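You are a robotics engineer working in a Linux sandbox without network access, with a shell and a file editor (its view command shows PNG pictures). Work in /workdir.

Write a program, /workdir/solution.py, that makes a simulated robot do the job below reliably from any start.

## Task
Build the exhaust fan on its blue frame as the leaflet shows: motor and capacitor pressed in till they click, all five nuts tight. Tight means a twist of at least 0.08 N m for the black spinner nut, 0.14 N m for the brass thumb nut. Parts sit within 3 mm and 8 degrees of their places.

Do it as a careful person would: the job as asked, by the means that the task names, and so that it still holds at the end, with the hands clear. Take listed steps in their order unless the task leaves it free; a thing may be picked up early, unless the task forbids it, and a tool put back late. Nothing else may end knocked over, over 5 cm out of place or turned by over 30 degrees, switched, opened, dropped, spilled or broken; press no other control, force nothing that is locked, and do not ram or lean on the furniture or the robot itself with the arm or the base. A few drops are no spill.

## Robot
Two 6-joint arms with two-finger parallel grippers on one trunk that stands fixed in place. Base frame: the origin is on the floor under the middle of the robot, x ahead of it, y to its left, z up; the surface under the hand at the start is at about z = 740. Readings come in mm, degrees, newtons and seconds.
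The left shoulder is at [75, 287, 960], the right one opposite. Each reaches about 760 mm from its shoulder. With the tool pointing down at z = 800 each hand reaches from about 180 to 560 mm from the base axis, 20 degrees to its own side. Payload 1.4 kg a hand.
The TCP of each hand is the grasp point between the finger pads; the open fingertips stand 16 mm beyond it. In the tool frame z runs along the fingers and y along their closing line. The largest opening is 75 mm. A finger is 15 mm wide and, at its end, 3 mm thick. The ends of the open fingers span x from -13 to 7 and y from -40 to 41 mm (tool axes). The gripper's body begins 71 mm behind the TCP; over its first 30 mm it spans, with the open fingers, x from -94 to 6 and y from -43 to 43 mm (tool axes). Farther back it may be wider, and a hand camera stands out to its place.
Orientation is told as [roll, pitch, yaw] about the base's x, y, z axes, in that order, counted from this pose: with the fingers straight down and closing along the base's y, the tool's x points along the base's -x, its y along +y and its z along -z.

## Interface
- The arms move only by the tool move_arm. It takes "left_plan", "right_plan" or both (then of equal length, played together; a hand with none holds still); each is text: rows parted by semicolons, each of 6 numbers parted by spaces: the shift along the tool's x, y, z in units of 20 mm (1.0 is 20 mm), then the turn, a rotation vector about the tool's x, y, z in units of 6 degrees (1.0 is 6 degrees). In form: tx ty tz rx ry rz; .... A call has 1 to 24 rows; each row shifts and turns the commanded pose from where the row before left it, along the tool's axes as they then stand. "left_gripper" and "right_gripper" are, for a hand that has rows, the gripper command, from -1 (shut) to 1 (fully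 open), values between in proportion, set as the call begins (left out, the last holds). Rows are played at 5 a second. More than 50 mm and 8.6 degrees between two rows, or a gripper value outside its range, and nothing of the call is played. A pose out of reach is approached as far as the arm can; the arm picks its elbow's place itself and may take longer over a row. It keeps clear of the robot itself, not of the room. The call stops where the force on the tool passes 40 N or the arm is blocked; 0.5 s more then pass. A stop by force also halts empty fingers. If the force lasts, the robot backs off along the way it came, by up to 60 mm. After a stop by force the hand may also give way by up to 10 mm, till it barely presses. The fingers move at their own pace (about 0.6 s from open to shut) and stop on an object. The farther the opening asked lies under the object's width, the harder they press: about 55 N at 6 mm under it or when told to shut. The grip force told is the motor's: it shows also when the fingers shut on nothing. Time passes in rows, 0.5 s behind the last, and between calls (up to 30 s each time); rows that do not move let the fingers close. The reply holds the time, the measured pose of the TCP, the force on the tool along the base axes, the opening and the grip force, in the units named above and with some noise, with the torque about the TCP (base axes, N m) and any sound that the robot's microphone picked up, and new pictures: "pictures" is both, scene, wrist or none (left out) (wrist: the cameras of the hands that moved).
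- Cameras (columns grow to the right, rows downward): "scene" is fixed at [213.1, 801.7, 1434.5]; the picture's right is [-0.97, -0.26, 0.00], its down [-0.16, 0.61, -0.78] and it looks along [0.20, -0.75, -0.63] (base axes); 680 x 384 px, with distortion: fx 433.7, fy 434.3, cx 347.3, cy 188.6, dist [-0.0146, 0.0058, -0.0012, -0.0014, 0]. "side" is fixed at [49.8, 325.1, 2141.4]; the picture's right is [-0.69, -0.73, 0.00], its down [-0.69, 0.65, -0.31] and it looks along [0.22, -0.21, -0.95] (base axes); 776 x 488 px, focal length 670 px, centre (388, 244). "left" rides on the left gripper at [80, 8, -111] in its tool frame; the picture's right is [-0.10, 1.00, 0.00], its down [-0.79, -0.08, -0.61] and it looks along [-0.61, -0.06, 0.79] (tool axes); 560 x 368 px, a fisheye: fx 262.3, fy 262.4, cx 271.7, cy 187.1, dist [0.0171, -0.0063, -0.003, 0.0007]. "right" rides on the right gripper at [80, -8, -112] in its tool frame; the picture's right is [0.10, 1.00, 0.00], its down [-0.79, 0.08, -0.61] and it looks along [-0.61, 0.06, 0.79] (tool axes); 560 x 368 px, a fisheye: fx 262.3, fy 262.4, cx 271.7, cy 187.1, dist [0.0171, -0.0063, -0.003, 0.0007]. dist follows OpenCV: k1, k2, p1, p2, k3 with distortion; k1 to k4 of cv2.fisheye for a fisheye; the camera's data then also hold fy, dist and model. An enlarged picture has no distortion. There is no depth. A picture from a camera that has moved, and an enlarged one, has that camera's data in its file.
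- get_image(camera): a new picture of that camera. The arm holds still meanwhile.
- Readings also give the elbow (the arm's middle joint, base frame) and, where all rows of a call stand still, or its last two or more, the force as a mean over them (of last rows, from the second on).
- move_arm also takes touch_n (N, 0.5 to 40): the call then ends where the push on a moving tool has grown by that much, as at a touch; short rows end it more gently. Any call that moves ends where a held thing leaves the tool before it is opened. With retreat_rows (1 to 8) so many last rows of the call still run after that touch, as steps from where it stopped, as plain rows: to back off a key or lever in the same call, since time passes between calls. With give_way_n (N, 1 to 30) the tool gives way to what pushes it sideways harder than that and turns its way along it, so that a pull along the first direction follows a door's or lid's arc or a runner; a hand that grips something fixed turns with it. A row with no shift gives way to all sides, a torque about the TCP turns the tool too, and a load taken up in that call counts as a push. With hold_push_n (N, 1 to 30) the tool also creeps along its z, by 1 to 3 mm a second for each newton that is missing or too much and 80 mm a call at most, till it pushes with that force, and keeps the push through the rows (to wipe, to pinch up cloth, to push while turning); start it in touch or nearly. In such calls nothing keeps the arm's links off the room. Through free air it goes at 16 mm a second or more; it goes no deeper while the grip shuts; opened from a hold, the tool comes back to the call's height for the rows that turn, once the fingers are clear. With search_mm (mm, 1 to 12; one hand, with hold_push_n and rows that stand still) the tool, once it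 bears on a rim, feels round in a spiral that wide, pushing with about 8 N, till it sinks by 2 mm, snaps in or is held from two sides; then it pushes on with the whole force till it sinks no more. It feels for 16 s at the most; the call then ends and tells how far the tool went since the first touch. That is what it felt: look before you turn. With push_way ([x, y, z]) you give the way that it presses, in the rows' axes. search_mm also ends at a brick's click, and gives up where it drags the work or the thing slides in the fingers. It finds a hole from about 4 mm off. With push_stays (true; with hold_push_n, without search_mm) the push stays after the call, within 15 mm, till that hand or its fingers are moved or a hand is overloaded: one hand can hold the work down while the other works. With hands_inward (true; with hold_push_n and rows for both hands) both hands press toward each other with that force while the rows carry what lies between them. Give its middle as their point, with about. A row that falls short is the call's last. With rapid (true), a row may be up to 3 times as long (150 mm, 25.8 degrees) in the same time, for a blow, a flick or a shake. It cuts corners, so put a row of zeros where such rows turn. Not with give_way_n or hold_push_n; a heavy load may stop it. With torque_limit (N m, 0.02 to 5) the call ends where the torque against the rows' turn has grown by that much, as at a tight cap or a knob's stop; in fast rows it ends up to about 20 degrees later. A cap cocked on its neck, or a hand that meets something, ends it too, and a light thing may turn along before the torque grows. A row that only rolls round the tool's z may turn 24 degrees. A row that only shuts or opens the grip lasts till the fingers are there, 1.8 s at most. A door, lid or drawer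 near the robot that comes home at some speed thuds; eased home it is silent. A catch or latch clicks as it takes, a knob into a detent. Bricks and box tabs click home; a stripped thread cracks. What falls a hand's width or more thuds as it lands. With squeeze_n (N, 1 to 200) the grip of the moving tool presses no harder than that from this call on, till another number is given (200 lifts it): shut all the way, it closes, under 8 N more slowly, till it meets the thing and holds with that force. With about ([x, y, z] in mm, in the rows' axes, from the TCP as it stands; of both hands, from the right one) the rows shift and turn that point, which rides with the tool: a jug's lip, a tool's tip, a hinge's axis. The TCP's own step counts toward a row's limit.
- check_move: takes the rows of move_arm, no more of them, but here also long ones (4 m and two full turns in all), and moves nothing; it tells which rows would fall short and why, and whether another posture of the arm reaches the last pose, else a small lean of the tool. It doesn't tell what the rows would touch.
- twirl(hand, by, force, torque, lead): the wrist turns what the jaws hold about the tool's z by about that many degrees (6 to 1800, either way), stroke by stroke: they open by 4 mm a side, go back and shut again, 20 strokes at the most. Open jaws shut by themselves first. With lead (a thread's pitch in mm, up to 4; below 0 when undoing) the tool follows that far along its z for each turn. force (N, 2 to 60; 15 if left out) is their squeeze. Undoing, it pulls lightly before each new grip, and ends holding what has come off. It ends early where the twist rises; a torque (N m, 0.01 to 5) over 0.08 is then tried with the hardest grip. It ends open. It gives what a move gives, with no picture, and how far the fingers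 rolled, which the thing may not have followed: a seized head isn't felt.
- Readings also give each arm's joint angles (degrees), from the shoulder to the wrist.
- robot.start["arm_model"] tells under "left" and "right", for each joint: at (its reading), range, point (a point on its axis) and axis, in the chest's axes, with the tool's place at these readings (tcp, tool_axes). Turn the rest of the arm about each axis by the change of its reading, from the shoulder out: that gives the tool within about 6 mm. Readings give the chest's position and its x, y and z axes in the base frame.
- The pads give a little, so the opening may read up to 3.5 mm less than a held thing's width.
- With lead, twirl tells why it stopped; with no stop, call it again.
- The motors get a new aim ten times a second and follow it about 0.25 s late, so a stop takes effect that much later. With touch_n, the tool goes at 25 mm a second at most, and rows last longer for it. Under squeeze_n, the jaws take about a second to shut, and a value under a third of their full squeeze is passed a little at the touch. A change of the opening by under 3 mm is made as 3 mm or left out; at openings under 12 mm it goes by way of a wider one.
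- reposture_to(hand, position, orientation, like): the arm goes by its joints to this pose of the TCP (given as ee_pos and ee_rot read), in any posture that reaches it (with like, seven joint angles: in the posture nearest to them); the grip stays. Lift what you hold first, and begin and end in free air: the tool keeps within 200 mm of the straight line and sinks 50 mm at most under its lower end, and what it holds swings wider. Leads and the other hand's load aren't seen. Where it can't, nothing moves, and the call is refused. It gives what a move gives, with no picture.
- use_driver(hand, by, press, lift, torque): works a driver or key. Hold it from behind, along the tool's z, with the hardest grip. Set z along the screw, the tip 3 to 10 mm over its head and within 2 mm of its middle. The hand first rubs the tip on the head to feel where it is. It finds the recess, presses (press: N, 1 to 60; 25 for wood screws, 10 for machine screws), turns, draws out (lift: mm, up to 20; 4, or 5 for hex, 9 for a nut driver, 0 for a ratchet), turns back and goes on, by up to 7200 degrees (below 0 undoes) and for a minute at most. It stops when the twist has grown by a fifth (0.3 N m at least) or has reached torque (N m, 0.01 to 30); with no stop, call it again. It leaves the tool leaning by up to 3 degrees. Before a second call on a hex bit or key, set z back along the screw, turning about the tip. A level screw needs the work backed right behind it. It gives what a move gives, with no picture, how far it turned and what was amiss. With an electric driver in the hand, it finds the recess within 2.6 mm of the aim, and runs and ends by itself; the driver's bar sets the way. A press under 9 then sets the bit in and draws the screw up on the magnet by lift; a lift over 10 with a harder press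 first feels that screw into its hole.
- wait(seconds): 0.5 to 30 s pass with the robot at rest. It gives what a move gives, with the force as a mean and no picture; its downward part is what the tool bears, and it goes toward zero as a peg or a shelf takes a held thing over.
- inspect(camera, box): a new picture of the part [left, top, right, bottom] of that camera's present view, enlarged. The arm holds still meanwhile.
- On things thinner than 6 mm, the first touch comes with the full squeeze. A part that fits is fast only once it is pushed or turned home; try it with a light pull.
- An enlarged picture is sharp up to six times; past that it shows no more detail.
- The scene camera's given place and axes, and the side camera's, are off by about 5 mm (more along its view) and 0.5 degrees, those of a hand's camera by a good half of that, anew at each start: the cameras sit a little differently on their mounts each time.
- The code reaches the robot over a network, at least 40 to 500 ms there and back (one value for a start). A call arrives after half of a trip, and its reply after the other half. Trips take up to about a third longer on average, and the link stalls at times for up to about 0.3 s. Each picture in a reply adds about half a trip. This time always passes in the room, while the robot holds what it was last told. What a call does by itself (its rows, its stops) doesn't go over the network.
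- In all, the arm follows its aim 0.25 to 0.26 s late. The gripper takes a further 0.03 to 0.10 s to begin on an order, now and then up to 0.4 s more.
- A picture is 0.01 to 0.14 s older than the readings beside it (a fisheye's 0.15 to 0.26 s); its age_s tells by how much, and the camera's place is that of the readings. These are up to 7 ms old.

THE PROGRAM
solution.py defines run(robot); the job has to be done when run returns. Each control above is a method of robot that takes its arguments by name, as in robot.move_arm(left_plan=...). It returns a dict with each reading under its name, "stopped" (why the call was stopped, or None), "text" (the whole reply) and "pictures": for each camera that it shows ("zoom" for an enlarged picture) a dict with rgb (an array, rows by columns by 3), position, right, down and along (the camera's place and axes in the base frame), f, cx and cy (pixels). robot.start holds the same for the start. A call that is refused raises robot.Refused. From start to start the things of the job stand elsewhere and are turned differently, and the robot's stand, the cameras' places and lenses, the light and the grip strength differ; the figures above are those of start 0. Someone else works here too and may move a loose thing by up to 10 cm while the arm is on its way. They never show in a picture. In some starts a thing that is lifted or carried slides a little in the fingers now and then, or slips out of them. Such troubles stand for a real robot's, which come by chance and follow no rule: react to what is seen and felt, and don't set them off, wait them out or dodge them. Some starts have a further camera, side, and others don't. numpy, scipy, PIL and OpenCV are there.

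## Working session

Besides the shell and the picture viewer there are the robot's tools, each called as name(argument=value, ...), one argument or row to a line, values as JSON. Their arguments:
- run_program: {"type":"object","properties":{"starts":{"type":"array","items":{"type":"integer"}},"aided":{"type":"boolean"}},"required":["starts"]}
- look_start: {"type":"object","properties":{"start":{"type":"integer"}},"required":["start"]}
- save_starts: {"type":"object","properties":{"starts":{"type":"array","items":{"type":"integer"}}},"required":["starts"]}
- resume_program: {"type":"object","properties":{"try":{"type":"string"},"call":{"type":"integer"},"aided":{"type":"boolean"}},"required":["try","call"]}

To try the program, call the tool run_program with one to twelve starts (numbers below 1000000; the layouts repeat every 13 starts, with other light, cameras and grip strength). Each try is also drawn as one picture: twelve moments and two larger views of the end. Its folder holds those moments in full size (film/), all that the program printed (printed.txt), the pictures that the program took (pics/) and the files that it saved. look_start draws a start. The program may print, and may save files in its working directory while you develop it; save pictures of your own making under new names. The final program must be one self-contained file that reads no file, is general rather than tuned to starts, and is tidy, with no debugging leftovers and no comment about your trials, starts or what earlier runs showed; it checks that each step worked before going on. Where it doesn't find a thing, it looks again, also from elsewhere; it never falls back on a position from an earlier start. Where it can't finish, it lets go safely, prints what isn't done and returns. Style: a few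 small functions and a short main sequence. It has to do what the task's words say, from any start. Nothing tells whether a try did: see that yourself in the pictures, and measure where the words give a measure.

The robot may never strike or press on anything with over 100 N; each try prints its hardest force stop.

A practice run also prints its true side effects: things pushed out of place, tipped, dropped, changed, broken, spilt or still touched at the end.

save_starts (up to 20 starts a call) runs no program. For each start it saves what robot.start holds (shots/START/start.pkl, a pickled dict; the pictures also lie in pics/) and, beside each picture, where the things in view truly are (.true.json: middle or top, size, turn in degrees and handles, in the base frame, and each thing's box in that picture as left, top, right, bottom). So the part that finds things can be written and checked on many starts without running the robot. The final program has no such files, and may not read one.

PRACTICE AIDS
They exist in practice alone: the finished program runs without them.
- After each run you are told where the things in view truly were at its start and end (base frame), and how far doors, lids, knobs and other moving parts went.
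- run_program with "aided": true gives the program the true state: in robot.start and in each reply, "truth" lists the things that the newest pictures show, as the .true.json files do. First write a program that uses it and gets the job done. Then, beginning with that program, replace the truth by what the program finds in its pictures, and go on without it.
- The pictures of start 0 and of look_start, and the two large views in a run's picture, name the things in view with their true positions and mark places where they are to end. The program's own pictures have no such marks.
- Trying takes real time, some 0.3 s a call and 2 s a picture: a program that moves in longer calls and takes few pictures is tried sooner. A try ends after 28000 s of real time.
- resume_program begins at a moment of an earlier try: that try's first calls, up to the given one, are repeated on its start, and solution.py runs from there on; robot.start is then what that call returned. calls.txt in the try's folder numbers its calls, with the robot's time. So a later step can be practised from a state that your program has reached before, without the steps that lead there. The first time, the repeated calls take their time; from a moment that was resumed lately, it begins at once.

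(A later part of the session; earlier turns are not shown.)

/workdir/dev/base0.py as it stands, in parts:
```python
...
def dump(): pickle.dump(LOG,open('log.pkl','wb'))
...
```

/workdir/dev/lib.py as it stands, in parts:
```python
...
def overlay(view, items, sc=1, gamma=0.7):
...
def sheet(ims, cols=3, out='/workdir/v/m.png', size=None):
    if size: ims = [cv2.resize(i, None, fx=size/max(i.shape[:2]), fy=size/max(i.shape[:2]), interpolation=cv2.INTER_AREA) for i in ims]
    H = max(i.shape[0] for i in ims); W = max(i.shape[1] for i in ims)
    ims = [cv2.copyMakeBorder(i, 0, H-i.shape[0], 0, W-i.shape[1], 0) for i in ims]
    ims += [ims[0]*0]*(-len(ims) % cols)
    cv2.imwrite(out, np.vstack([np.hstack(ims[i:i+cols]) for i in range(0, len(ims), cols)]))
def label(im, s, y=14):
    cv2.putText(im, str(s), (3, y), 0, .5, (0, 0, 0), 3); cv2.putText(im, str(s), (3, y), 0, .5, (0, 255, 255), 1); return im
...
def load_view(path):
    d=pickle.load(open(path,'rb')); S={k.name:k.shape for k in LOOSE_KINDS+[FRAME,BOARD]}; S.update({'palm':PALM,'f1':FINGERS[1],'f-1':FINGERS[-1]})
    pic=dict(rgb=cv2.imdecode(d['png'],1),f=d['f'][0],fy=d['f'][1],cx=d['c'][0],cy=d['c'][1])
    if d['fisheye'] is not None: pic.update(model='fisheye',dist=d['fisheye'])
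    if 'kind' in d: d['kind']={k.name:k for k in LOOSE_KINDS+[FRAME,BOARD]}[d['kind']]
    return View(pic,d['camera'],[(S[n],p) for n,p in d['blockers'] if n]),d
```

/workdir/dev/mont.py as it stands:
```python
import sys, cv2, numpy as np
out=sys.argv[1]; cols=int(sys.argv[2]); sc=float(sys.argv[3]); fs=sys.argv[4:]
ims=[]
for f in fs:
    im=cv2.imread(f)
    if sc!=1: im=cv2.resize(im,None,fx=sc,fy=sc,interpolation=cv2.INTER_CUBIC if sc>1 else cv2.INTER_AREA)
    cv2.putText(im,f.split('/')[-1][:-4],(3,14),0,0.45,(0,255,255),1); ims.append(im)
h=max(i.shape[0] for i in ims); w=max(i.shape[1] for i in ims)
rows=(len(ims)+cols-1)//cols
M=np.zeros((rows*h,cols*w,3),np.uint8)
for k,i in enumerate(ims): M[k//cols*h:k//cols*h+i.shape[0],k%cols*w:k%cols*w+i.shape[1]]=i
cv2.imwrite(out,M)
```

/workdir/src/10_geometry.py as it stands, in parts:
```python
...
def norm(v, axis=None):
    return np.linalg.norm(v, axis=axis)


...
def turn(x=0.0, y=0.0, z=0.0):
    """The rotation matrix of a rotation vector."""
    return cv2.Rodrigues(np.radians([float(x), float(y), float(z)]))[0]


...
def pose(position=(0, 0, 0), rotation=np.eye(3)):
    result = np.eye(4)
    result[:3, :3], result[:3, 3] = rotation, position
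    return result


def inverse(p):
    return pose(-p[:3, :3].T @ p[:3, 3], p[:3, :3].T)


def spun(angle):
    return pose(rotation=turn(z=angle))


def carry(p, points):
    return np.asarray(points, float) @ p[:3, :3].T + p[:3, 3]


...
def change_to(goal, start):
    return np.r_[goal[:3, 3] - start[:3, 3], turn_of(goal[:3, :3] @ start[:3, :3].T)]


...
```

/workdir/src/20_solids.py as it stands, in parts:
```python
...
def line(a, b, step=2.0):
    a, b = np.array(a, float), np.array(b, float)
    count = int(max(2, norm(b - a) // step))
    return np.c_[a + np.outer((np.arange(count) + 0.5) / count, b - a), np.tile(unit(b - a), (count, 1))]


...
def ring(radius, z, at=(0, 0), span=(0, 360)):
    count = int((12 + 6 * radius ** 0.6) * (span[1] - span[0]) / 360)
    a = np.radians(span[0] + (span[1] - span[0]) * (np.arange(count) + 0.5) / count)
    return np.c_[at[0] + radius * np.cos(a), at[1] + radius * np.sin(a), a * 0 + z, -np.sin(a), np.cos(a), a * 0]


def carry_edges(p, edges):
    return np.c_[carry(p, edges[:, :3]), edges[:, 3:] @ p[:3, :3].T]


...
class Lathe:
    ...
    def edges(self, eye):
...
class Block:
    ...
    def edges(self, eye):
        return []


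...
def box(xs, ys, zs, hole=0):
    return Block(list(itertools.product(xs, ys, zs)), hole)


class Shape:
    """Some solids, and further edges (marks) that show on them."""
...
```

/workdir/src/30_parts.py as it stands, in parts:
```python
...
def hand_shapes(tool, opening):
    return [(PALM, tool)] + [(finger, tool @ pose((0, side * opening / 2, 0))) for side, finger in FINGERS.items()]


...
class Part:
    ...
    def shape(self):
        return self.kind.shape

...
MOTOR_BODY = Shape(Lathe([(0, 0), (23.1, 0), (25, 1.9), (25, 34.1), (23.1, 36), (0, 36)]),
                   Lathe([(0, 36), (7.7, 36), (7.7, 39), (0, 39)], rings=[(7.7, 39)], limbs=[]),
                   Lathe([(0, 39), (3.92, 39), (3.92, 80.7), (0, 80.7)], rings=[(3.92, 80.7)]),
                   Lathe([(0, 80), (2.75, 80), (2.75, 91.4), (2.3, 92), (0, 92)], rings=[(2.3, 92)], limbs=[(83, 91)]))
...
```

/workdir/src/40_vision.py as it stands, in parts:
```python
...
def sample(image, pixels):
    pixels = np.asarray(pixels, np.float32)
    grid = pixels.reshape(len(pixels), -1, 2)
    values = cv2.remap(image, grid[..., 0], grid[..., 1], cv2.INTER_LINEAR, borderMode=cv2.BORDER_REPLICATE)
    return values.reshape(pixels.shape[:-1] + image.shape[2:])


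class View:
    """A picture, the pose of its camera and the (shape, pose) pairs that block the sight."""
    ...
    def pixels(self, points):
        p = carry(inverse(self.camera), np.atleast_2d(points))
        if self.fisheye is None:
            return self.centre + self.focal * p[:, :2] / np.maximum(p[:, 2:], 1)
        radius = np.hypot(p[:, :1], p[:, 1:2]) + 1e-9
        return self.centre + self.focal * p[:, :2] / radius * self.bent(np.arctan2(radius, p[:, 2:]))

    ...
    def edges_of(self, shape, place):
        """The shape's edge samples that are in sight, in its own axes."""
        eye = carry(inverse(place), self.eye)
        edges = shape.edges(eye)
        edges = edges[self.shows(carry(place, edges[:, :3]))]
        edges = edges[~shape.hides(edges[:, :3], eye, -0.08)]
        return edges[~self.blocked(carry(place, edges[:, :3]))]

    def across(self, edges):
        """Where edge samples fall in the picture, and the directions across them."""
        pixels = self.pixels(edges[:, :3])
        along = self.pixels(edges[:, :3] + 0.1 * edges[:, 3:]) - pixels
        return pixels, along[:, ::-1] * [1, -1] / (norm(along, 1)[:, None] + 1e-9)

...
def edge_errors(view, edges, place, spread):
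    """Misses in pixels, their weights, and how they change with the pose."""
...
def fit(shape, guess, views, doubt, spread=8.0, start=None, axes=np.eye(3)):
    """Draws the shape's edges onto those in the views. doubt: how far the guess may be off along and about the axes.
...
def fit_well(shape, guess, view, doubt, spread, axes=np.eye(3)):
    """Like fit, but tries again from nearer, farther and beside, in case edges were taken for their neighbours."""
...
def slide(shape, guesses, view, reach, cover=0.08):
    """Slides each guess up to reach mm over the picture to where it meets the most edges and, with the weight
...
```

```bash
cd /workdir && ls runs/017_start0 && cat runs/017_start0/dev.txt | cut -c1-260
```

```text
calls.txt
ck_201_motor.pkl
ck_300_capacitor.pkl
dev.txt
film
film.png
log.pkl
o0114_motor.jpg
o0120_motor.jpg
o0126_motor.jpg
o0129_motor.jpg
o0134_motor.jpg
o0150_motor.jpg
o0153_motor.jpg
o0156_motor.jpg
o0162_motor.jpg
o0172_close.jpg
o0172_held.jpg
o0179_close.jpg
o0179_held.jpg
o0186_close.jpg
o0186_held.jpg
o0201_after.jpg
o0206_capacitor.jpg
o0210_capacitor.jpg
o0225_capacitor.jpg
o0230_capacitor.jpg
o0234_capacitor.jpg
o0250_capacitor.jpg
o0255_capacitor.jpg
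o0260_capacitor.jpg
o0271_close.jpg
o0271_held.jpg
o0278_close.jpg
o0278_held.jpg
o0285_close.jpg
o0285_held.jpg
o0300_after.jpg
pics
printed.txt
solution.py
v0162_ex.pkl
v0225_ex.pkl
v0250_ex.pkl
   0.0 #107 PLAN motor left via [571.8 -138.5 763.5|t89.7 b95 y-174.4] -> [470.0 96.0 740.0|t0.0 b0 y40.0] w 7.9 lean 45 -> 45 j [-32.  74.  43.  26. -31.  47.] [ -7.  65.  66.  60. -45. -72.]
 180.9 #114   examine motor mark 0.69 [572.6 -141.1 767.6|t90.0 b95 y-174.9] moved [ 0.8 -2.6  4.1 -0.6  3.4 -0.1]
 186.7 #120   examine motor mark 0.65 [573.4 -141.7 765.7|t89.8 b95 y4.7] moved [ 0.8 -0.6 -1.9 -5.5 63.3  0. ]
 186.7 #120 PLAN motor left via [573.4 -141.7 765.7|t89.8 b95 y4.7] -> [470.0 96.0 740.0|t0.0 b0 y110.0] w 7.9 lean 46 -> 45 j [-33.  72.  47.  22. -29.  48.] [ -7.  65.  66.  60. -45. -72.]
 194.8 #126   examine motor mark 0.67 [574.4 -139.9 768.5|t90.2 b95 y-175.0] moved [  1.    1.8   2.8   5.4 -63.6   0.2]
 194.8 #126 PLAN motor left via [574.4 -139.9 768.5|t90.2 b95 y-175.0] -> [470.0 96.0 740.0|t0.0 b0 y50.0] w 7.9 lean 50 -> 40 j [-30.  74.  43.  23. -37.  45.] [ -8.  55.  83.  43. -41. -87.]
 200.5 #129   examine motor mark 0.69 [570.8 -142.5 765.5|t89.8 b95 y-174.8] moved [-3.6 -2.6 -3.   0.4  0.5 -0.4]
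 205.2 #134   examine motor mark 0.67 [572.6 -141.3 765.5|t89.9 b95 y-174.7] moved [ 1.8  1.2 -0.   0.3 -4.5  0.3]
 211.9 #139   picked motor width 7.4 force [ 0.7 -0.5 -6.5] held [-38.86   0.    44.88] nominal [-33.42   0.    47.13]
 221.0 #143   load share 0.34 held [-38.86   0.    44.88] [-11.25 -39.21  29.56] width 7.4
 228.0 #150   examine motor mark 0.63 [473.3 98.2 738.4|t0.5 b-177 y50.0] moved [ 3.3  2.2 -1.6  0.  -0.5 -0. ]
 228.0 #150 PLAN motor left final [473.3 98.2 738.4|t0.5 b-177 y50.0] -> [299.9 50.2 746.6|t0.3 b82 y-0.1] w 7.9 lean 0 -> 0 j [-21.  50.  75.  53.  -1. -90.] [-40.  31. 106.  42.  -1. -59.]
 233.7 #153   examine motor mark 0.64 [472.8 98.9 738.2|t0.3 b-55 y67.1] moved [-0.5  0.7 -0.3  0.1  0.6 17.1]
 233.7 #153 PLAN motor left final [472.8 98.9 738.2|t0.3 b-55 y67.1] -> [299.9 50.2 746.6|t0.3 b82 y-0.1] w 7.9 lean 0 -> 0 j [-20.  51.  73.  55.  -1. -87.] [-41.  33. 102.  43.  -1. -41.]
 238.1 #156   examine motor mark 0.63 [472.9 99.6 738.3|t0.3 b-52 y59.9] moved [ 0.1  0.7  0.2  0.   0.1 -7.1]
 243.9 #162   examine motor mark 0.52 [473.2 98.8 739.9|t0.1 b-1 y64.8] moved [ 0.3 -0.8  1.6 -0.2 -0.1  4.9]
 250.2 #167   picked motor width 7.4 force [-0.1  0.5 -6.6] held [ 0.36  0.   60.12] nominal [ 0.   0.  59.3]
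 256.6 #172   load share 0.49 held [ 0.55 -0.05 61.32] [ 0.12  0.19 -0.1 ] width 7.4
 256.6 #172   shares 0.49 0.81 frame moved [-0.53  0.68 -0.57 -0.    0.17 -0.07]
 256.6 #172 looked part rel seat [ 2.56 -1.04 25.24] [-0.06 -0.58  0.26] F [-2.6  3.3 -1.4] aim-read [-1.11 -1.85  1.8 ] w 7.4 
 261.5 #179   load share 0.49 held [ 0.52 -0.02 61.49] [-0.16  0.16  0.  ] width 7.4
 261.5 #179   shares 0.49 0.81 frame moved [-0.63  0.07  0.16 -0.04  0.1   0.01]
 261.5 #179 looked part rel seat [ 0.76 -0.63 18.69] [ 0.2  -0.3  -0.46] F [-3.5  3.4 -2.8] aim-read [-2.61 -1.32  1.87] w 7.4 
 266.3 #186   load share 0.49 held [ 0.52 -0.05 61.51] [-0.08  0.21  0.09] width 7.4
 266.3 #186   shares 0.49 0.8 frame moved [ 0.28  0.02  0.39 -0.01 -0.06 -0.02]
 266.3 #186 looked part rel seat [-0.05 -0.58 18.15] [-0.2   0.11 -0.3 ] F [-0.2 -1.6 -2.8] aim-read [-2.14 -1.13  3.34] w 7.4 
 270.3 #190 ready part rel seat [ 1.77 -2.25 18.89] [-0.36 -0.06  0.13] F [ 0.6  0.6 -2.2] aim-read [-1.38 -0.6   2.03] w 7.4 0]
 272.0 #191 STOPPED move_arm stopped in row 6 (left hand): the force on the tool changed by as much as was asked; the commanded pose now lies on the row's line, as far along as the tool got
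 272.0 #191 lowered stopped in row 6 (left hand): the force on the tool changed by as much as was asked; the commanded pose now lies on the row's line, as far along as the tool got part rel seat [-0.74 -0.23 13.38] [-0.1   0.28  0.22] F [-1.3  1.1  0.8] aim-re
 273.0 #192 push None part rel seat [-0.83 -0.15 12.99] [-0.1   0.28  0.22] F [ 4.5 -2.1  8.1] aim-read [ 0.49 -1.96 -2.66] w 7.4 0]
 274.0 #193 push None part rel seat [-1.25 -0.19 12.38] [-0.2   0.28  0.22] F [ 5.3  0.2 11.7] aim-read [ 0.61 -2.38 -5.08] w 7.4 0]
 275.0 #194 push None part rel seat [-2.07 -0.15 11.3 ] [-0.2   0.48  0.22] F [-0.4  3.8 17.1] aim-read [ 0.83 -2.8  -7.01] w 7.4 0]
 276.0 #195 push None part rel seat [-2.55 -0.08 11.  ] [-0.2   0.58  0.24] F [ 2.8  3.6 20.6] aim-read [ 1.15 -2.91 -9.73] w 7.4 0]
 277.0 #196 push None part rel seat [-2.98  0.04 10.  ] [-0.13  0.74  0.17] F [ 2.6  4.6 27.2] aim-read [  1.47  -3.43 -11.76] w 7.4 0]
 278.2 #197 eased part rel seat [-0.86 -1.77 12.82] [-0.51  0.31  0.11] F [0.4 3.6 2.5] aim-read [ 0.18 -2.35 -0.55] w 7.4 0]
 282.4 #201 AFTER motor 0.14 0.71 [-0.28  1.68 -0.92  0.11 -0.45  1.32] [{'name': 'small grey motor', 'centre': [318.0, 52.0, 798.0], 'size': [50.0, 60.0, 92.0], 'yaw': -11.0, 'tilt': 20, 'foot_top_z': [742.0, 855.0]}] [{'name': 'blue exhaust fan frame', 'cent
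 282.4 #201 CHECKPOINT motor
 282.4 #201 PLAN capacitor right via [418.4 -299.1 749.3|t90.8 b19 y137.1] -> [544.0 -177.3 750.9|t90.8 b120 y-121.7] w 20.3 lean 6 -> 6 j [  3.  54.  78.  53.   0. -17.] [ 25.  61.  62.  56.  -6. -96.]
 296.0 #206   examine capacitor mark 0.66 [418.5 -299.4 749.4|t91.1 b19 y144.4] moved [ 0.1 -0.3  0.1 -0.1  0.3 -0.1]
 299.3 #210   examine capacitor mark 0.67 [418.7 -297.9 749.5|t91.2 b19 y146.6] moved [ 0.3  1.5  0.1 -0.   0.1  0.2]
 305.3 #215   picked capacitor width 18.9 force [ 2.1 -0.5 -3.6] held [28.94  0.   13.87] nominal [29.89  0.   14.91]
 311.7 #218   load share 0.62 held [30.12  0.02 13.41] [-0.17 85.39 -0.08] width 18.9
 318.6 #225   examine capacitor mark 0.47 [544.0 -176.3 751.2|t90.6 b120 y-128.6] moved [0.  1.  0.3 0.1 0.2 0.2]
 318.6 #225 PLAN capacitor right via [544.0 -176.3 751.2|t90.6 b120 y-128.6] -> [436.0 -294.0 740.0|t0.0 b0 y70.0] w 20.3 lean 46 -> 45 j [ 29.  62.  65.  52. -45.  87.] [-24.  46. 112.  25.  45.  84.]
 332.6 #230   examine capacitor mark 0.74 [542.8 -174.8 749.3|t90.3 b120 y-138.0] moved [-1.2  1.6 -1.9  0.2  0.2  0.1]
 335.9 #234   examine capacitor mark 0.66 [541.5 -174.3 749.2|t90.3 b120 y-138.3] moved [-1.2  0.5 -0.1  0.   0.   0.1]
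 342.2 #239   picked capacitor width 18.9 force [ 1.2 -0.5 -3.5] held [-21.21   0.    33.25] nominal [-21.21   0.    33.51]
 349.5 #243   load share 0.73 held [-20.97   0.06  32.76] [-68.63  -0.16 165.95] width 18.9
 356.9 #250   examine capacitor mark 0.50 [437.0 -294.7 738.6|t0.8 b37 y69.7] moved [ 1.  -0.7 -1.4 -0.5  0.6 -0.3]
 356.9 #250 PLAN capacitor right final [437.0 -294.7 738.6|t0.8 b37 y69.7] -> [351.8 48.8 746.7|t0.5 b36 y29.7] w 20.3 lean 9 -> 10 j [  2.  36. 103.  31.   6. -38.] [49. 50. 76. 47. -7. 48.]
 366.5 #255   examine capacitor mark 0.71 [436.9 -297.7 738.4|t0.4 b31 y69.6] moved [-0.1 -2.9 -0.2  0.3 -0.3 -0. ]
 370.7 #260   examine capacitor mark 0.76 [436.6 -297.1 737.9|t0.4 b27 y69.6] moved [-0.3  0.6 -0.5 -0.   0.1 -0. ]
 376.3 #265   picked capacitor width 18.9 force [ 1.5  0.1 -3.6] held [ 7.14  0.   37.99] nominal [ 5.21  0.   38.84]
 384.2 #271   load share 0.76 held [ 6.24  0.08 37.93] [ -2.75   9.99 -29.73] width 18.9
 384.2 #271   shares 0.76 0.75 frame moved [ 1.35  3.86 -0.4   0.07 -0.16  0.45]
 384.2 #271 looked part rel seat [-2.91 -2.66 23.19] [-0.12  0.32 -0.24] F [ 3.6  5.1 -1.5] aim-read [ 4.99 -0.83  0.95] w 18.9 
 388.8 #278   load share 0.76 held [ 6.24  0.06 37.94] [ -2.75  10.   -29.73] width 18.9
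 388.8 #278   shares 0.76 0.79 frame moved [ 0.15  0.52 -0.44  0.09 -0.06 -0.01]
 388.8 #278 looked part rel seat [ 0.49  0.11 17.55] [-0.07  0.03 -0.28] F [2.  1.6 1.7] aim-read [ 3.56 -0.73 -1.37] w 18.9 
 393.4 #285   load share 0.69 held [ 6.3   0.06 37.88] [ -2.76  10.02 -29.73] width 18.9
 393.4 #285   shares 0.69 0.75 frame moved [ 0.21  0.22  0.29  0.11 -0.09 -0.01]
 393.4 #285 looked part rel seat [-0.96 -0.16 15.32] [-0.13  0.23 -0.24] F [ 6.6  7.2 -2.5] aim-read [ 4.24 -0.01  1.75] w 18.9 
 397.1 #289 ready part rel seat [ 0.34  0.23 14.98] [-0.04 -0.06 -0.15] F [ 3.7  5.4 -0.3] aim-read [3.33 0.37 0.8 ] w 18.9 .0]
 399.1 #290 STOPPED move_arm stopped in row 7 (right hand): the force on the tool changed by as much as was asked; the commanded pose now lies on the row's line, as far along as the tool got
 399.1 #290 lowered stopped in row 7 (right hand): the force on the tool changed by as much as was asked; the commanded pose now lies on the row's line, as far along as the tool got part rel seat [-0.56 -0.15  5.69] [-0.05 -0.06 -0.06] F [-4.1 -4.5  0.3] aim-r
 400.1 #291 push None part rel seat [0.38 0.14 5.21] [-0.06 -0.05 -0.01] F [-7.3 -7.9  2.9] aim-read [ 4.49  0.55 -2.42] w 18.9 .0]
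 401.1 #292 push None part rel seat [0.07 0.01 4.7 ] [-0.09  0.02  0.03] F [-3.5 -3.7  7.4] aim-read [ 4.51  0.87 -4.93] w 18.9 .0]
 402.1 #293 push None part rel seat [-1.23 -0.5   3.43] [-0.18  0.26  0.13] F [ 0.1 -1.1 11.3] aim-read [ 5.22  0.88 -6.63] w 18.9 .0]
 403.1 #294 push None part rel seat [-1.39 -0.61  2.03] [-0.19  0.26  0.22] F [ 0.5  1.  14. ] aim-read [ 4.74  1.5  -8.23] w 18.9 .0]
 404.3 #295 push None part rel seat [-1.43 -0.66 -1.67] [-0.2   0.26  0.27] F [ 1.2  1.3 14.1] aim-read [ 4.45  1.82 -7.54] w 18.9 .0] | heard: snap
 405.5 #296 eased part rel seat [-0.26 -0.26  0.89] [-0.06 -0.14  0.29] F [-4.4 -5.2 -5.4] aim-read [3.98 0.84 3.88] w 18.9 .0]
 409.4 #300 AFTER capacitor 0.64 0.66 [-0.93 -0.03  1.18 -0.11  0.08  0.06] [{'name': 'small round capacitor', 'centre': [361.0, 51.0, 766.0], 'size': [20.0, 20.0, 40.0], 'yaw': -159.0, 'tilt': 0, 'foot_top_z': [746.0, 786.0]}] [{'name': 'blue exhaust fan fram
 409.4 #300 CHECKPOINT capacitor
 409.4 #300 END pics 34 real 279 cpu 26
```

View /workdir/start0/pics/000_scene.png

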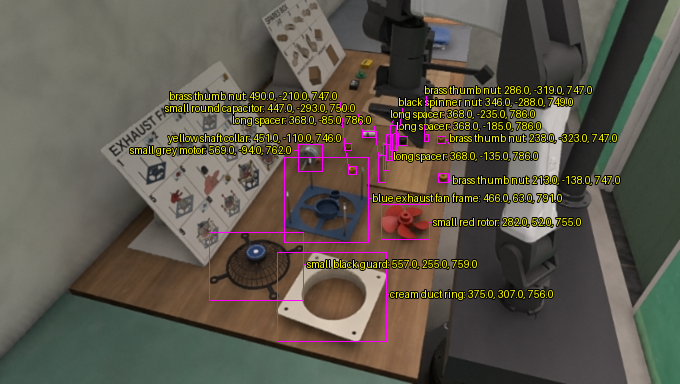

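```bash
cd /workdir && python3 dev/mont.py v/m.png 3 0.62 runs/017_start0/o0114_motor.jpg runs/017_start0/o0120_motor.jpg runs/017_start0/o0150_motor.jpg runs/017_start0/o0156_motor.jpg runs/017_start0/o0162_motor.jpg runs/017_start0/o0186_held.jpg; ls runs/017_start0/pics | head -80 | tr '\n' ' '
```

```text
132_zoom.json 132_zoom.png 140_zoom.json 140_zoom.png 146_zoom.json 146_zoom.png 153_zoom.json 153_zoom.png 156_zoom.json 156_zoom.png 162_zoom.json 162_zoom.png 172_zoom.json 172_zoom.png 179_zoom.json 179_zoom.png 183_zoom.json 183_zoom.png 186_zoom.json 186_zoom.png 192_zoom.json 192_zoom.png 202_zoom.json 202_zoom.png 203_zoom.json 203_zoom.png 210_zoom.json 210_zoom.png 211_zoom.json 211_zoom.png 217_zoom.json 217_zoom.png 218_zoom.json 218_zoom.png 234_zoom.json 234_zoom.png 240_zoom.json 240_zoom.png 244_zoom.json 244_zoom.png 253_zoom.json 253_zoom.png 260_zoom.json 260_zoom.png 266_zoom.json 266_zoom.png 270_zoom.json 270_zoom.png 280_zoom.json 280_zoom.png 287_zoom.json 287_zoom.png 293_zoom.json 293_zoom.png 298_zoom.json 298_zoom.png 308_zoom.json 308_zoom.png 309_zoom.json 309_zoom.png 316_zoom.json 316_zoom.png 317_zoom.json 317_zoom.png 323_zoom.json 323_zoom.png 324_zoom.json 324_zoom.png 340_zoom.json 340_zoom.png 
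```

View /workdir/v/m.png

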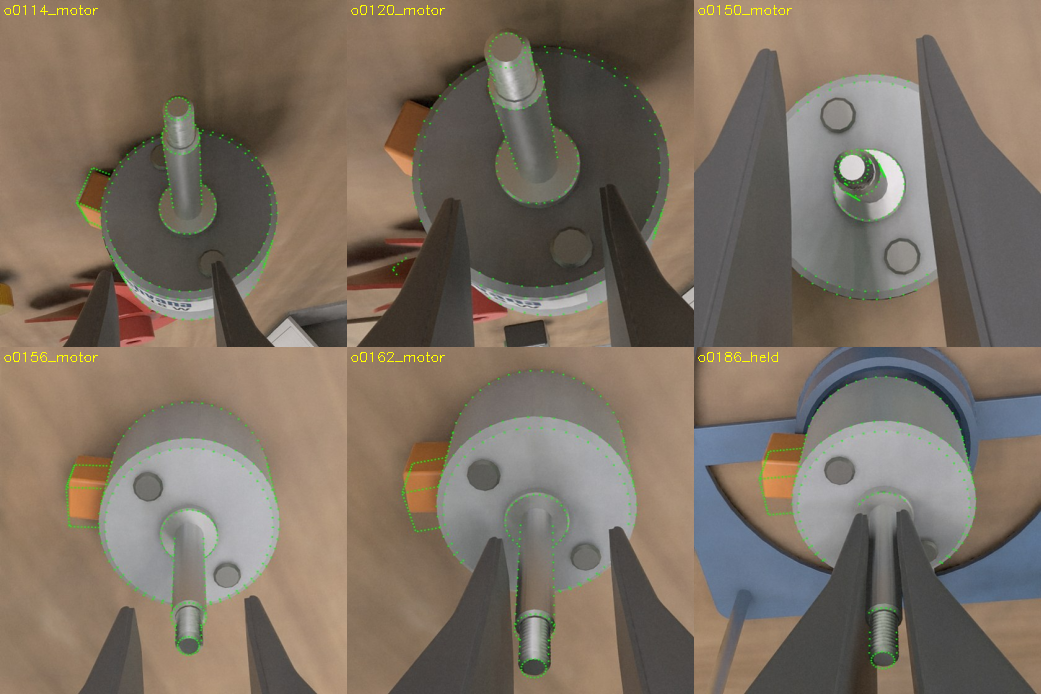

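```bash
cd /workdir && cat dev/dims.py; cat > /tmp/a.py <<'E'
import sys; sys.path.insert(0,'/workdir/dev')
from lib import *
V=pickle.load(open('runs/010_start4/views.pkl','rb'))+pickle.load(open('runs/010_start5/views.pkl','rb'))
ims=[]
for i,d in enumerate(V):
    if 'motor' in d['t']['name']:
        v=View(d['pic'],d['camera'],hand_shapes(d['tool'],d['opening'])); ims.append(label(overlay(v,[]),i))
print(len(ims)); sheet(ims,3,size=380)
E
python3 /tmp/a.py
```

```text
import sys; sys.path.insert(0,'/workdir/dev')
from lib import *
V=pickle.load(open('runs/010_start4/views.pkl','rb'))+pickle.load(open('runs/010_start5/views.pkl','rb'))
def sq(h,z,cut=0,step=5): return quartered(line([h,-h+cut,z],[h,h-cut,z],step))
def duct(p): return Shape(box((-80,80),(-80,80),(33-p['t'],33),hole=p['ri']),Lathe([(p['ri'],0),(p['ri']+2.5,0),(p['ri']+2.5,32),(p['ri'],32)],rings=[(p['ri'],0)],limbs=[]),
    marks=[sq(p['h'],33,10),ring(p['ri'],33),quartered(ring(p['hr'],33,(66,66)))])
def guard(p): return Shape(Lathe([(0,p['hb']),(p['hub'],p['hb']),(p['hub'],p['ht']),(p['hc'],39),(0,39)],rings=[(p['hub'],p['ht']),(p['b'],39),(p['w'],39),(p['d'],39)],limbs=[]),
    marks=[ring(p['ro'],p['t']),quartered(np.vstack([ring(p['hr'],p['t'],(66,66)),ring(p['lr'],p['t'],(66,66),(-80,170))]+[carry_edges(pose(rotation=turn(z=45)),line([70,s*p['aw'],p['t']],[83,s*p['aw'],p['t']],3)) for s in(1,-1)]))])
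def motor(p): return Shape(Lathe([(0,0),(25-p['c'],0),(p['r'],p['c']),(p['r'],p['h']-p['c']),(25-p['c'],p['h']),(0,p['h'])]),Lathe([(0,30),(p['br'],30),(p['br'],p['bh']),(0,p['bh'])],rings=[(p['br'],p['bh'])],limbs=[]),
    Lathe([(0,37),(p['sr'],37),(p['sr'],p['sh']),(0,p['sh'])],rings=[(p['sr'],p['sh'])]),Lathe([(0,80),(p['tr'],80),(p['tr'],91.3),(2.3,92),(0,92)],rings=[(2.3,92)],limbs=[(83,91)]))
M=dict(
 nut=('thumb',lambda p:Shape(Lathe([(p['ri'],p['n']),(p['r'],p['n']),(p['r'],15-p['c']),(p['rt'],15),(p['ri'],15)],rings=[(p['r'],p['n']),(p['rt'],15),(p['ri'],15)]),Lathe([(p['ri'],0),(p['rn'],0),(p['rn'],6),(p['ri'],6)],rings=[(p['rn'],0),(p['ri'],0)],limbs=[(0,4.5)])),dict(ri=3.4,n=5.8,r=11.2,rt=11.1,rn=6.1),dict(c=.4)),
 collar=('collar',lambda p:Shape(Lathe([(p['ri'],1),(p['rc'],0),(p['r'],0),(p['r'],12),(p['rc'],12),(p['ri'],11)],rings=[(p['r'],p['z0']),(p['r'],12),(p['ri'],12-p['c'])])),dict(ri=4.35,r=8.8,c=1,z0=0),dict(rc=5.4)),
 spinner=('spinner',lambda p:Shape(Lathe([(0,p['b']),(p['r'],p['b']),(p['r'],p['h']),(p['rt'],18),(0,18)])),dict(r=12.9,h=15,rt=10.5,b=0),{}),
 spacer=('spacer',lambda p:Shape(Lathe([(p['ri'],1),(p['rc'],0),(p['r'],0),(p['r'],76-.3),(p['rt'],76),(p['rc'],76),(p['ri'],76-p['c'])],rings=[(p['r'],0),(p['rt'],76),(p['rc'],76),(p['ri'],76-p['c'])])),dict(ri=3.4,rc=4.6,r=6.9,rt=6.6,c=1.2),{}),
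 cap=('capacitor',lambda p:Shape(Lathe([(0,0),(p['rb'],0),(p['r'],p['cb']),(p['r'],40-p['c']),(p['rt'],40),(0,40)],limbs=[(2,17)]),Lathe([(0,p['l0']),(p['rl'],p['l0']),(p['rl'],p['l1']),(0,p['l1'])])),dict(rb=8.5,r=10,cb=1.5,c=1.5,rt=8.5,l0=18,l1=34,rl=10.2),{}),
 rotor=('rotor',lambda p:Shape(Lathe([(4.4,0),(p['rh'],0),(p['rh'],p['h']),(4.4,p['h'])],rings=[(p['rh'],p['h'])],limbs=[]),Lathe([(p['ri'],p['h']),(p['rb'],p['h']),(p['rb'],30),(p['ri'],30)],rings=[(p['rb'],p['h']),(p['rb'],30),(p['ri'],30)])),dict(rh=17.9,h=18,ri=4.4,rb=11.8),{}),
 duct=('duct',duct,dict(ri=61,h=80,hr=4),dict(t=3)),
 guard=('guard',guard,dict(hub=21,ht=37,b=18.5,w=16.3,d=4.7,ro=66,t=3,hr=3.6,lr=9,aw=4.5),dict(hb=28,hc=19.5)),
 motor=('motor',motor,dict(c=1.7,r=25,h=35,br=7.5,bh=37,sr=4,sh=81,tr=2.9),{}))
def hyps(t,S,name):
    c=np.array(t['centre'])-[5.4,0,0]
    if t['tilt']==0: return [pose((c[0],c[1],t['foot_top_z'][0]),turn(z=t['yaw']))]
    return [pose(c,turn(z=a)@turn(y=t['tilt']))@pose(-S.middle) for a in range(0,360,12)]
name=sys.argv[1]; word,make,p,fix=M[name]; S=make({**p,**fix}); D=[]
for i,d in enumerate(V):
    if word not in d['t']['name']: continue
    v=View(d['pic'],d['camera'],hand_shapes(d['tool'],d['opening'])); doubt=[20,20,.25,.2,.2,3] if d['t']['tilt']==0 else [20,20,.5,5,5,5]
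    g=slide(S,hyps(d['t'],S,name),v,14)[:4]
    if not g: continue
    P,q,g0=max(((*fit(S,s,[v],doubt,8),s) for s in g),key=lambda r:r[1])
    if q>.3: D.append([v,P,g0,doubt,i,q])
keys=list(p)
for it in range(7):
    S=make({**p,**fix}); Sd=[make({**p,**fix,k:p[k]+1e-3}) for k in keys]; A=np.eye(len(keys))*.3; b=np.zeros(len(keys)); sp=[8,6,4,3,2,2,2][it]
    for d in D:
        v,P,g0,doubt=d[:4]; P,d[5]=fit(S,g0,[v],doubt,max(2.1,sp*.7),P); d[1]=P; eye=carry(inverse(P),v.eye); E=S.edges(eye); vis=v.edges_of(S,P); ok=(abs(E[:,None]-vis[None]).sum(2)<1e-9).any(1)
        m,c,J=edge_errors(v,E[ok],P,sp); u,n=v.across(carry_edges(P,E[ok]))
        K=np.array([((v.pixels(carry(P,e[ok,:3]))-u)*n).sum(1)/1e-3 if len(e:=s.edges(eye))==len(E) else m*0 for s in Sd]).T
        W=c/(1+(m/sp)**2)**2*400/len(m); H=np.linalg.inv(J.T@(J*W[:,None])+np.diag(1/np.square(doubt))); JK=J.T@(K*W[:,None]); rhs=J.T@(W*m)+change_to(g0,P)/np.square(doubt)
        A+=K.T@(K*W[:,None])-JK.T@H@JK; b+=K.T@(W*m)-JK.T@H@rhs
    for k,x in zip(keys,np.linalg.solve(A,b)): p[k]=round(float(p[k]+x),2)
print(name,p,'\n q',np.array([d[5] for d in D]),'\n dz',np.array([carry(d[1],S.middle)[2]-carry(d[2],S.middle)[2] for d in D]))
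D.sort(key=lambda d:-d[5]); pickle.dump([label(overlay(d[0],[(S,d[1])]),d[4]) for d in (D[0],D[len(D)//2])],open(f'v/dim_{name}.pkl','wb'))
6
```

View /workdir/v/m.png

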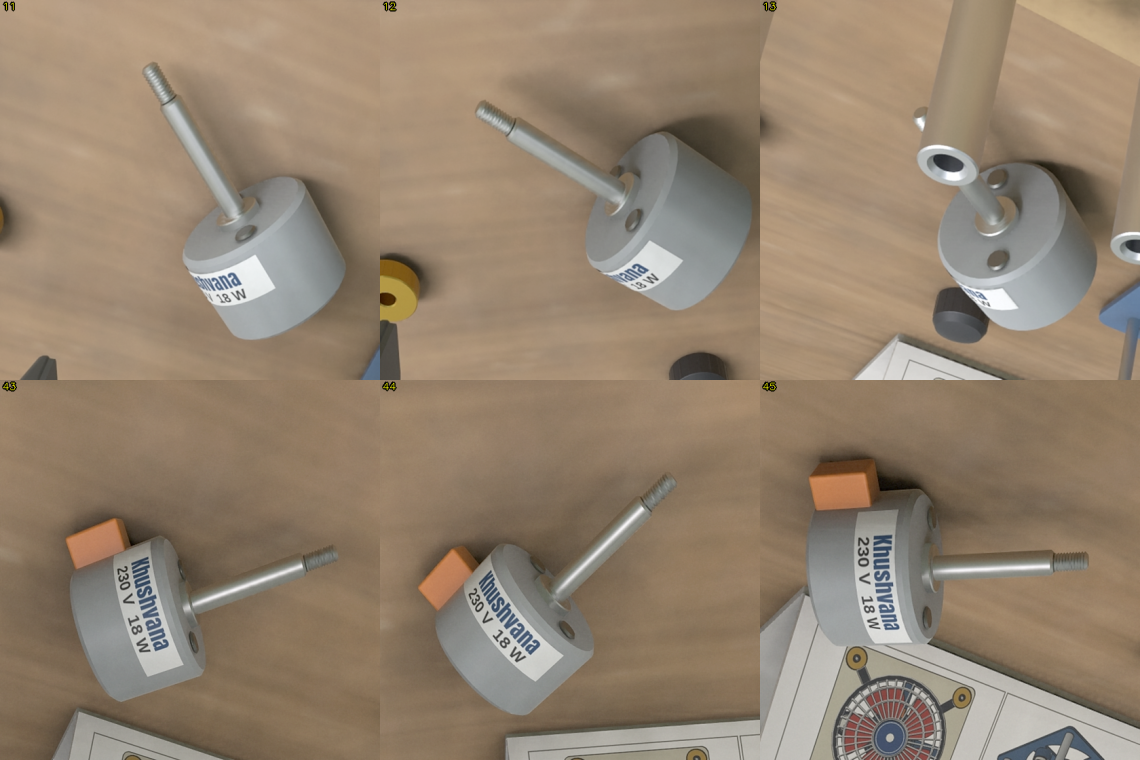

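```bash
cd /workdir && cat > /tmp/a.py <<'E'
import sys; sys.path.insert(0,'/workdir/dev')
from lib import *
V=pickle.load(open('runs/010_start4/views.pkl','rb'))+pickle.load(open('runs/010_start5/views.pkl','rb'))
D=[]
for i in (11,12,13,43,44,45):
    d=V[i]; v=View(d['pic'],d['camera'],hand_shapes(d['tool'],d['opening'])); c=np.array(d['t']['centre'])-[5.4,0,0]
    g=[pose(c,turn(z=a)@turn(y=90))@pose(-MOTOR_BODY.middle) for a in range(0,360,6)]
    P,q=max((fit(MOTOR_BODY,s,[v],[20,20,2,8,8,8],12) for s in slide(MOTOR_BODY,g,v,22)[:5]),key=lambda r:r[1]); P,q=fit_well(MOTOR_BODY,P,v,[20,20,3,8,8,8],5); print(i,q); D.append([v,P])
v,d=load_view('runs/017_start0/v0162_ex.pkl'); P,q=fit_well(MOTOR_BODY,d['result'][0],v,[5,5,3,1,1,1],5); print(q); D.append([v,P])
pickle.dump(D,open('/tmp/motor_views.pkl','wb'))
ims=[]
for v,P in D[3:]+D[:1]:
    a,z=np.meshgrid(np.radians(np.arange(-180,180,.75)),np.arange(38,-2,-.33))
    pts=np.stack([25*np.cos(a),25*np.sin(a),z],-1).reshape(-1,3); im=sample(v.rgb,v.pixels(carry(P,pts)).reshape(*a.shape,2))[...,::-1].copy()
    eye=carry(inverse(P),v.eye); im[(np.cos(a)*eye[0]+np.sin(a)*eye[1])<25]=0
    x,y=np.meshgrid(np.linspace(-25,25,im.shape[0]),np.linspace(25,-25,im.shape[0])); top=sample(v.rgb,v.pixels(carry(P,np.stack([x,y,x*0+36.5],-1).reshape(-1,3))).reshape(*x.shape,2))[...,::-1]
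    ims.append(np.hstack([im,top]))
sheet(ims,1)
E
python3 /tmp/a.py
```

```text
11 0.6601184606552124
12 0.6763759851455688
13 0.6461615562438965
43 0.6117835640907288
44 0.6603322625160217
45 0.6786676049232483
0.5158038139343262
```

View /workdir/v/m.png

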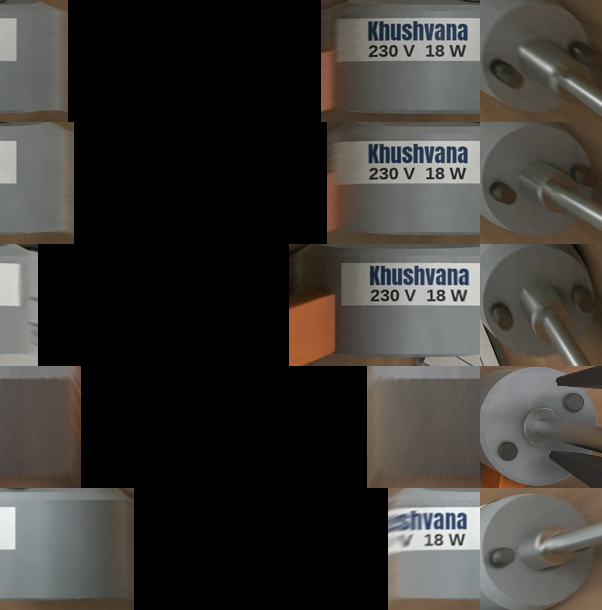

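```bash
cd /workdir && cat > /tmp/a.py <<'E'
import sys; sys.path.insert(0,'/workdir/dev')
from lib import *
D=pickle.load(open('/tmp/motor_views.pkl','rb'))
def make(p):
    w,o,z0,z1=p['w'],p['o'],p['z0'],p['z1']; i=-np.sqrt(625-w*w); key=[(-w,i),(-w,-o),(w,-o),(w,i)]
    L=lambda a,b,n=8: line(a,b,norm(np.subtract(a,b))/(n+.5))
    marks=[L((*a,z),(*b,z)) for z in(z0,z1) for a,b in zip(key,key[1:])]+[L((x,y,z0),(x,y,z1),12) for x,y in key]
    for s in(0,180):
        c=turn(z=p['sa']+s)[:2,0]*p['sr']; r=ring(3,p['sz']); r[:,:2]=r[:,:2]/3*p['r']+c; marks.append(r)
    for z in(p['l0'],p['l1']):
        a=np.radians(np.linspace(p['a0'],p['a1'],20)); marks.append(np.c_[25.1*np.cos(a),25.1*np.sin(a),a*0+z,-np.sin(a),np.cos(a),a*0])
    for a in(p['a0'],p['a1']): c=turn(z=a)[:2,0]*25.1; marks.append(L((*c,p['l0']),(*c,p['l1']),10))
    return Shape(*MOTOR_BODY.solids,box((-w,w),(-o,-24),(z0,z1)),marks=marks)
p=dict(w=6,o=35,z0=2,z1=21,sa=-135,sr=17.5,r=3.6,sz=36.5,l0=17.7,l1=32,a0=-70,a1=46)
if len(sys.argv)>1: p=eval(sys.argv[1])
S=make(p)
for d in D:
    v,P=d[:2]; r=max((fit(S,P@spun(a),[v],[1,1,1,2,2,2],6) for a in range(0,360,6)),key=lambda r:r[1]); d[1]=r[0]; d+=[r[0],[5,5,5,5,5,5],0,r[1]]
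keys=list(p)
for it in range(8):
    S=make(p); Sd=[make({**p,k:p[k]+1e-3}) for k in keys]; A=np.eye(len(keys))*.03; b=np.zeros(len(keys)); sp=[14,10,8,6,4,3,2,2][it]
    for d in D:
        v,P,g0,doubt=d[:4]; P,d[5]=fit(S,g0,[v],doubt,max(2.1,sp*.7),P); d[1]=P; eye=carry(inverse(P),v.eye); E=S.edges(eye); vis=v.edges_of(S,P); ok=(abs(E[:,None]-vis[None]).sum(2)<1e-9).any(1)
        m,c,J=edge_errors(v,E[ok],P,sp); u,n=v.across(carry_edges(P,E[ok]))
        K=np.array([((v.pixels(carry(P,e[ok,:3]))-u)*n).sum(1)/1e-3 if len(e:=s.edges(eye))==len(E) else m*0 for s in Sd]).T
        W=c/(1+(m/sp)**2)**2*400/len(m); H=np.linalg.inv(J.T@(J*W[:,None])+np.diag(1/np.square(doubt))); JK=J.T@(K*W[:,None]); rhs=J.T@(W*m)+change_to(g0,P)/np.square(doubt)
        A+=K.T@(K*W[:,None])-JK.T@H@JK; b+=K.T@(W*m)-JK.T@H@rhs
    for k,x in zip(keys,np.linalg.solve(A,b)): p[k]=round(float(p[k]+x),2)
print(p,np.array([d[5] for d in D]))
sheet([overlay(d[0],[(make(p),d[1])]) for d in (D[0],D[5],D[6])],3,size=440)
E
python3 /tmp/a.py
```

```text
{'w': 5.78, 'o': 34.79, 'z0': 2.43, 'z1': 21.96, 'sa': -133.7, 'sr': 16.94, 'r': 4.04, 'sz': 36.69, 'l0': 17.91, 'l1': 31.92, 'a0': -71.47, 'a1': 45.54} [0.69 0.64 0.66 0.73 0.71 0.73 0.64]
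```

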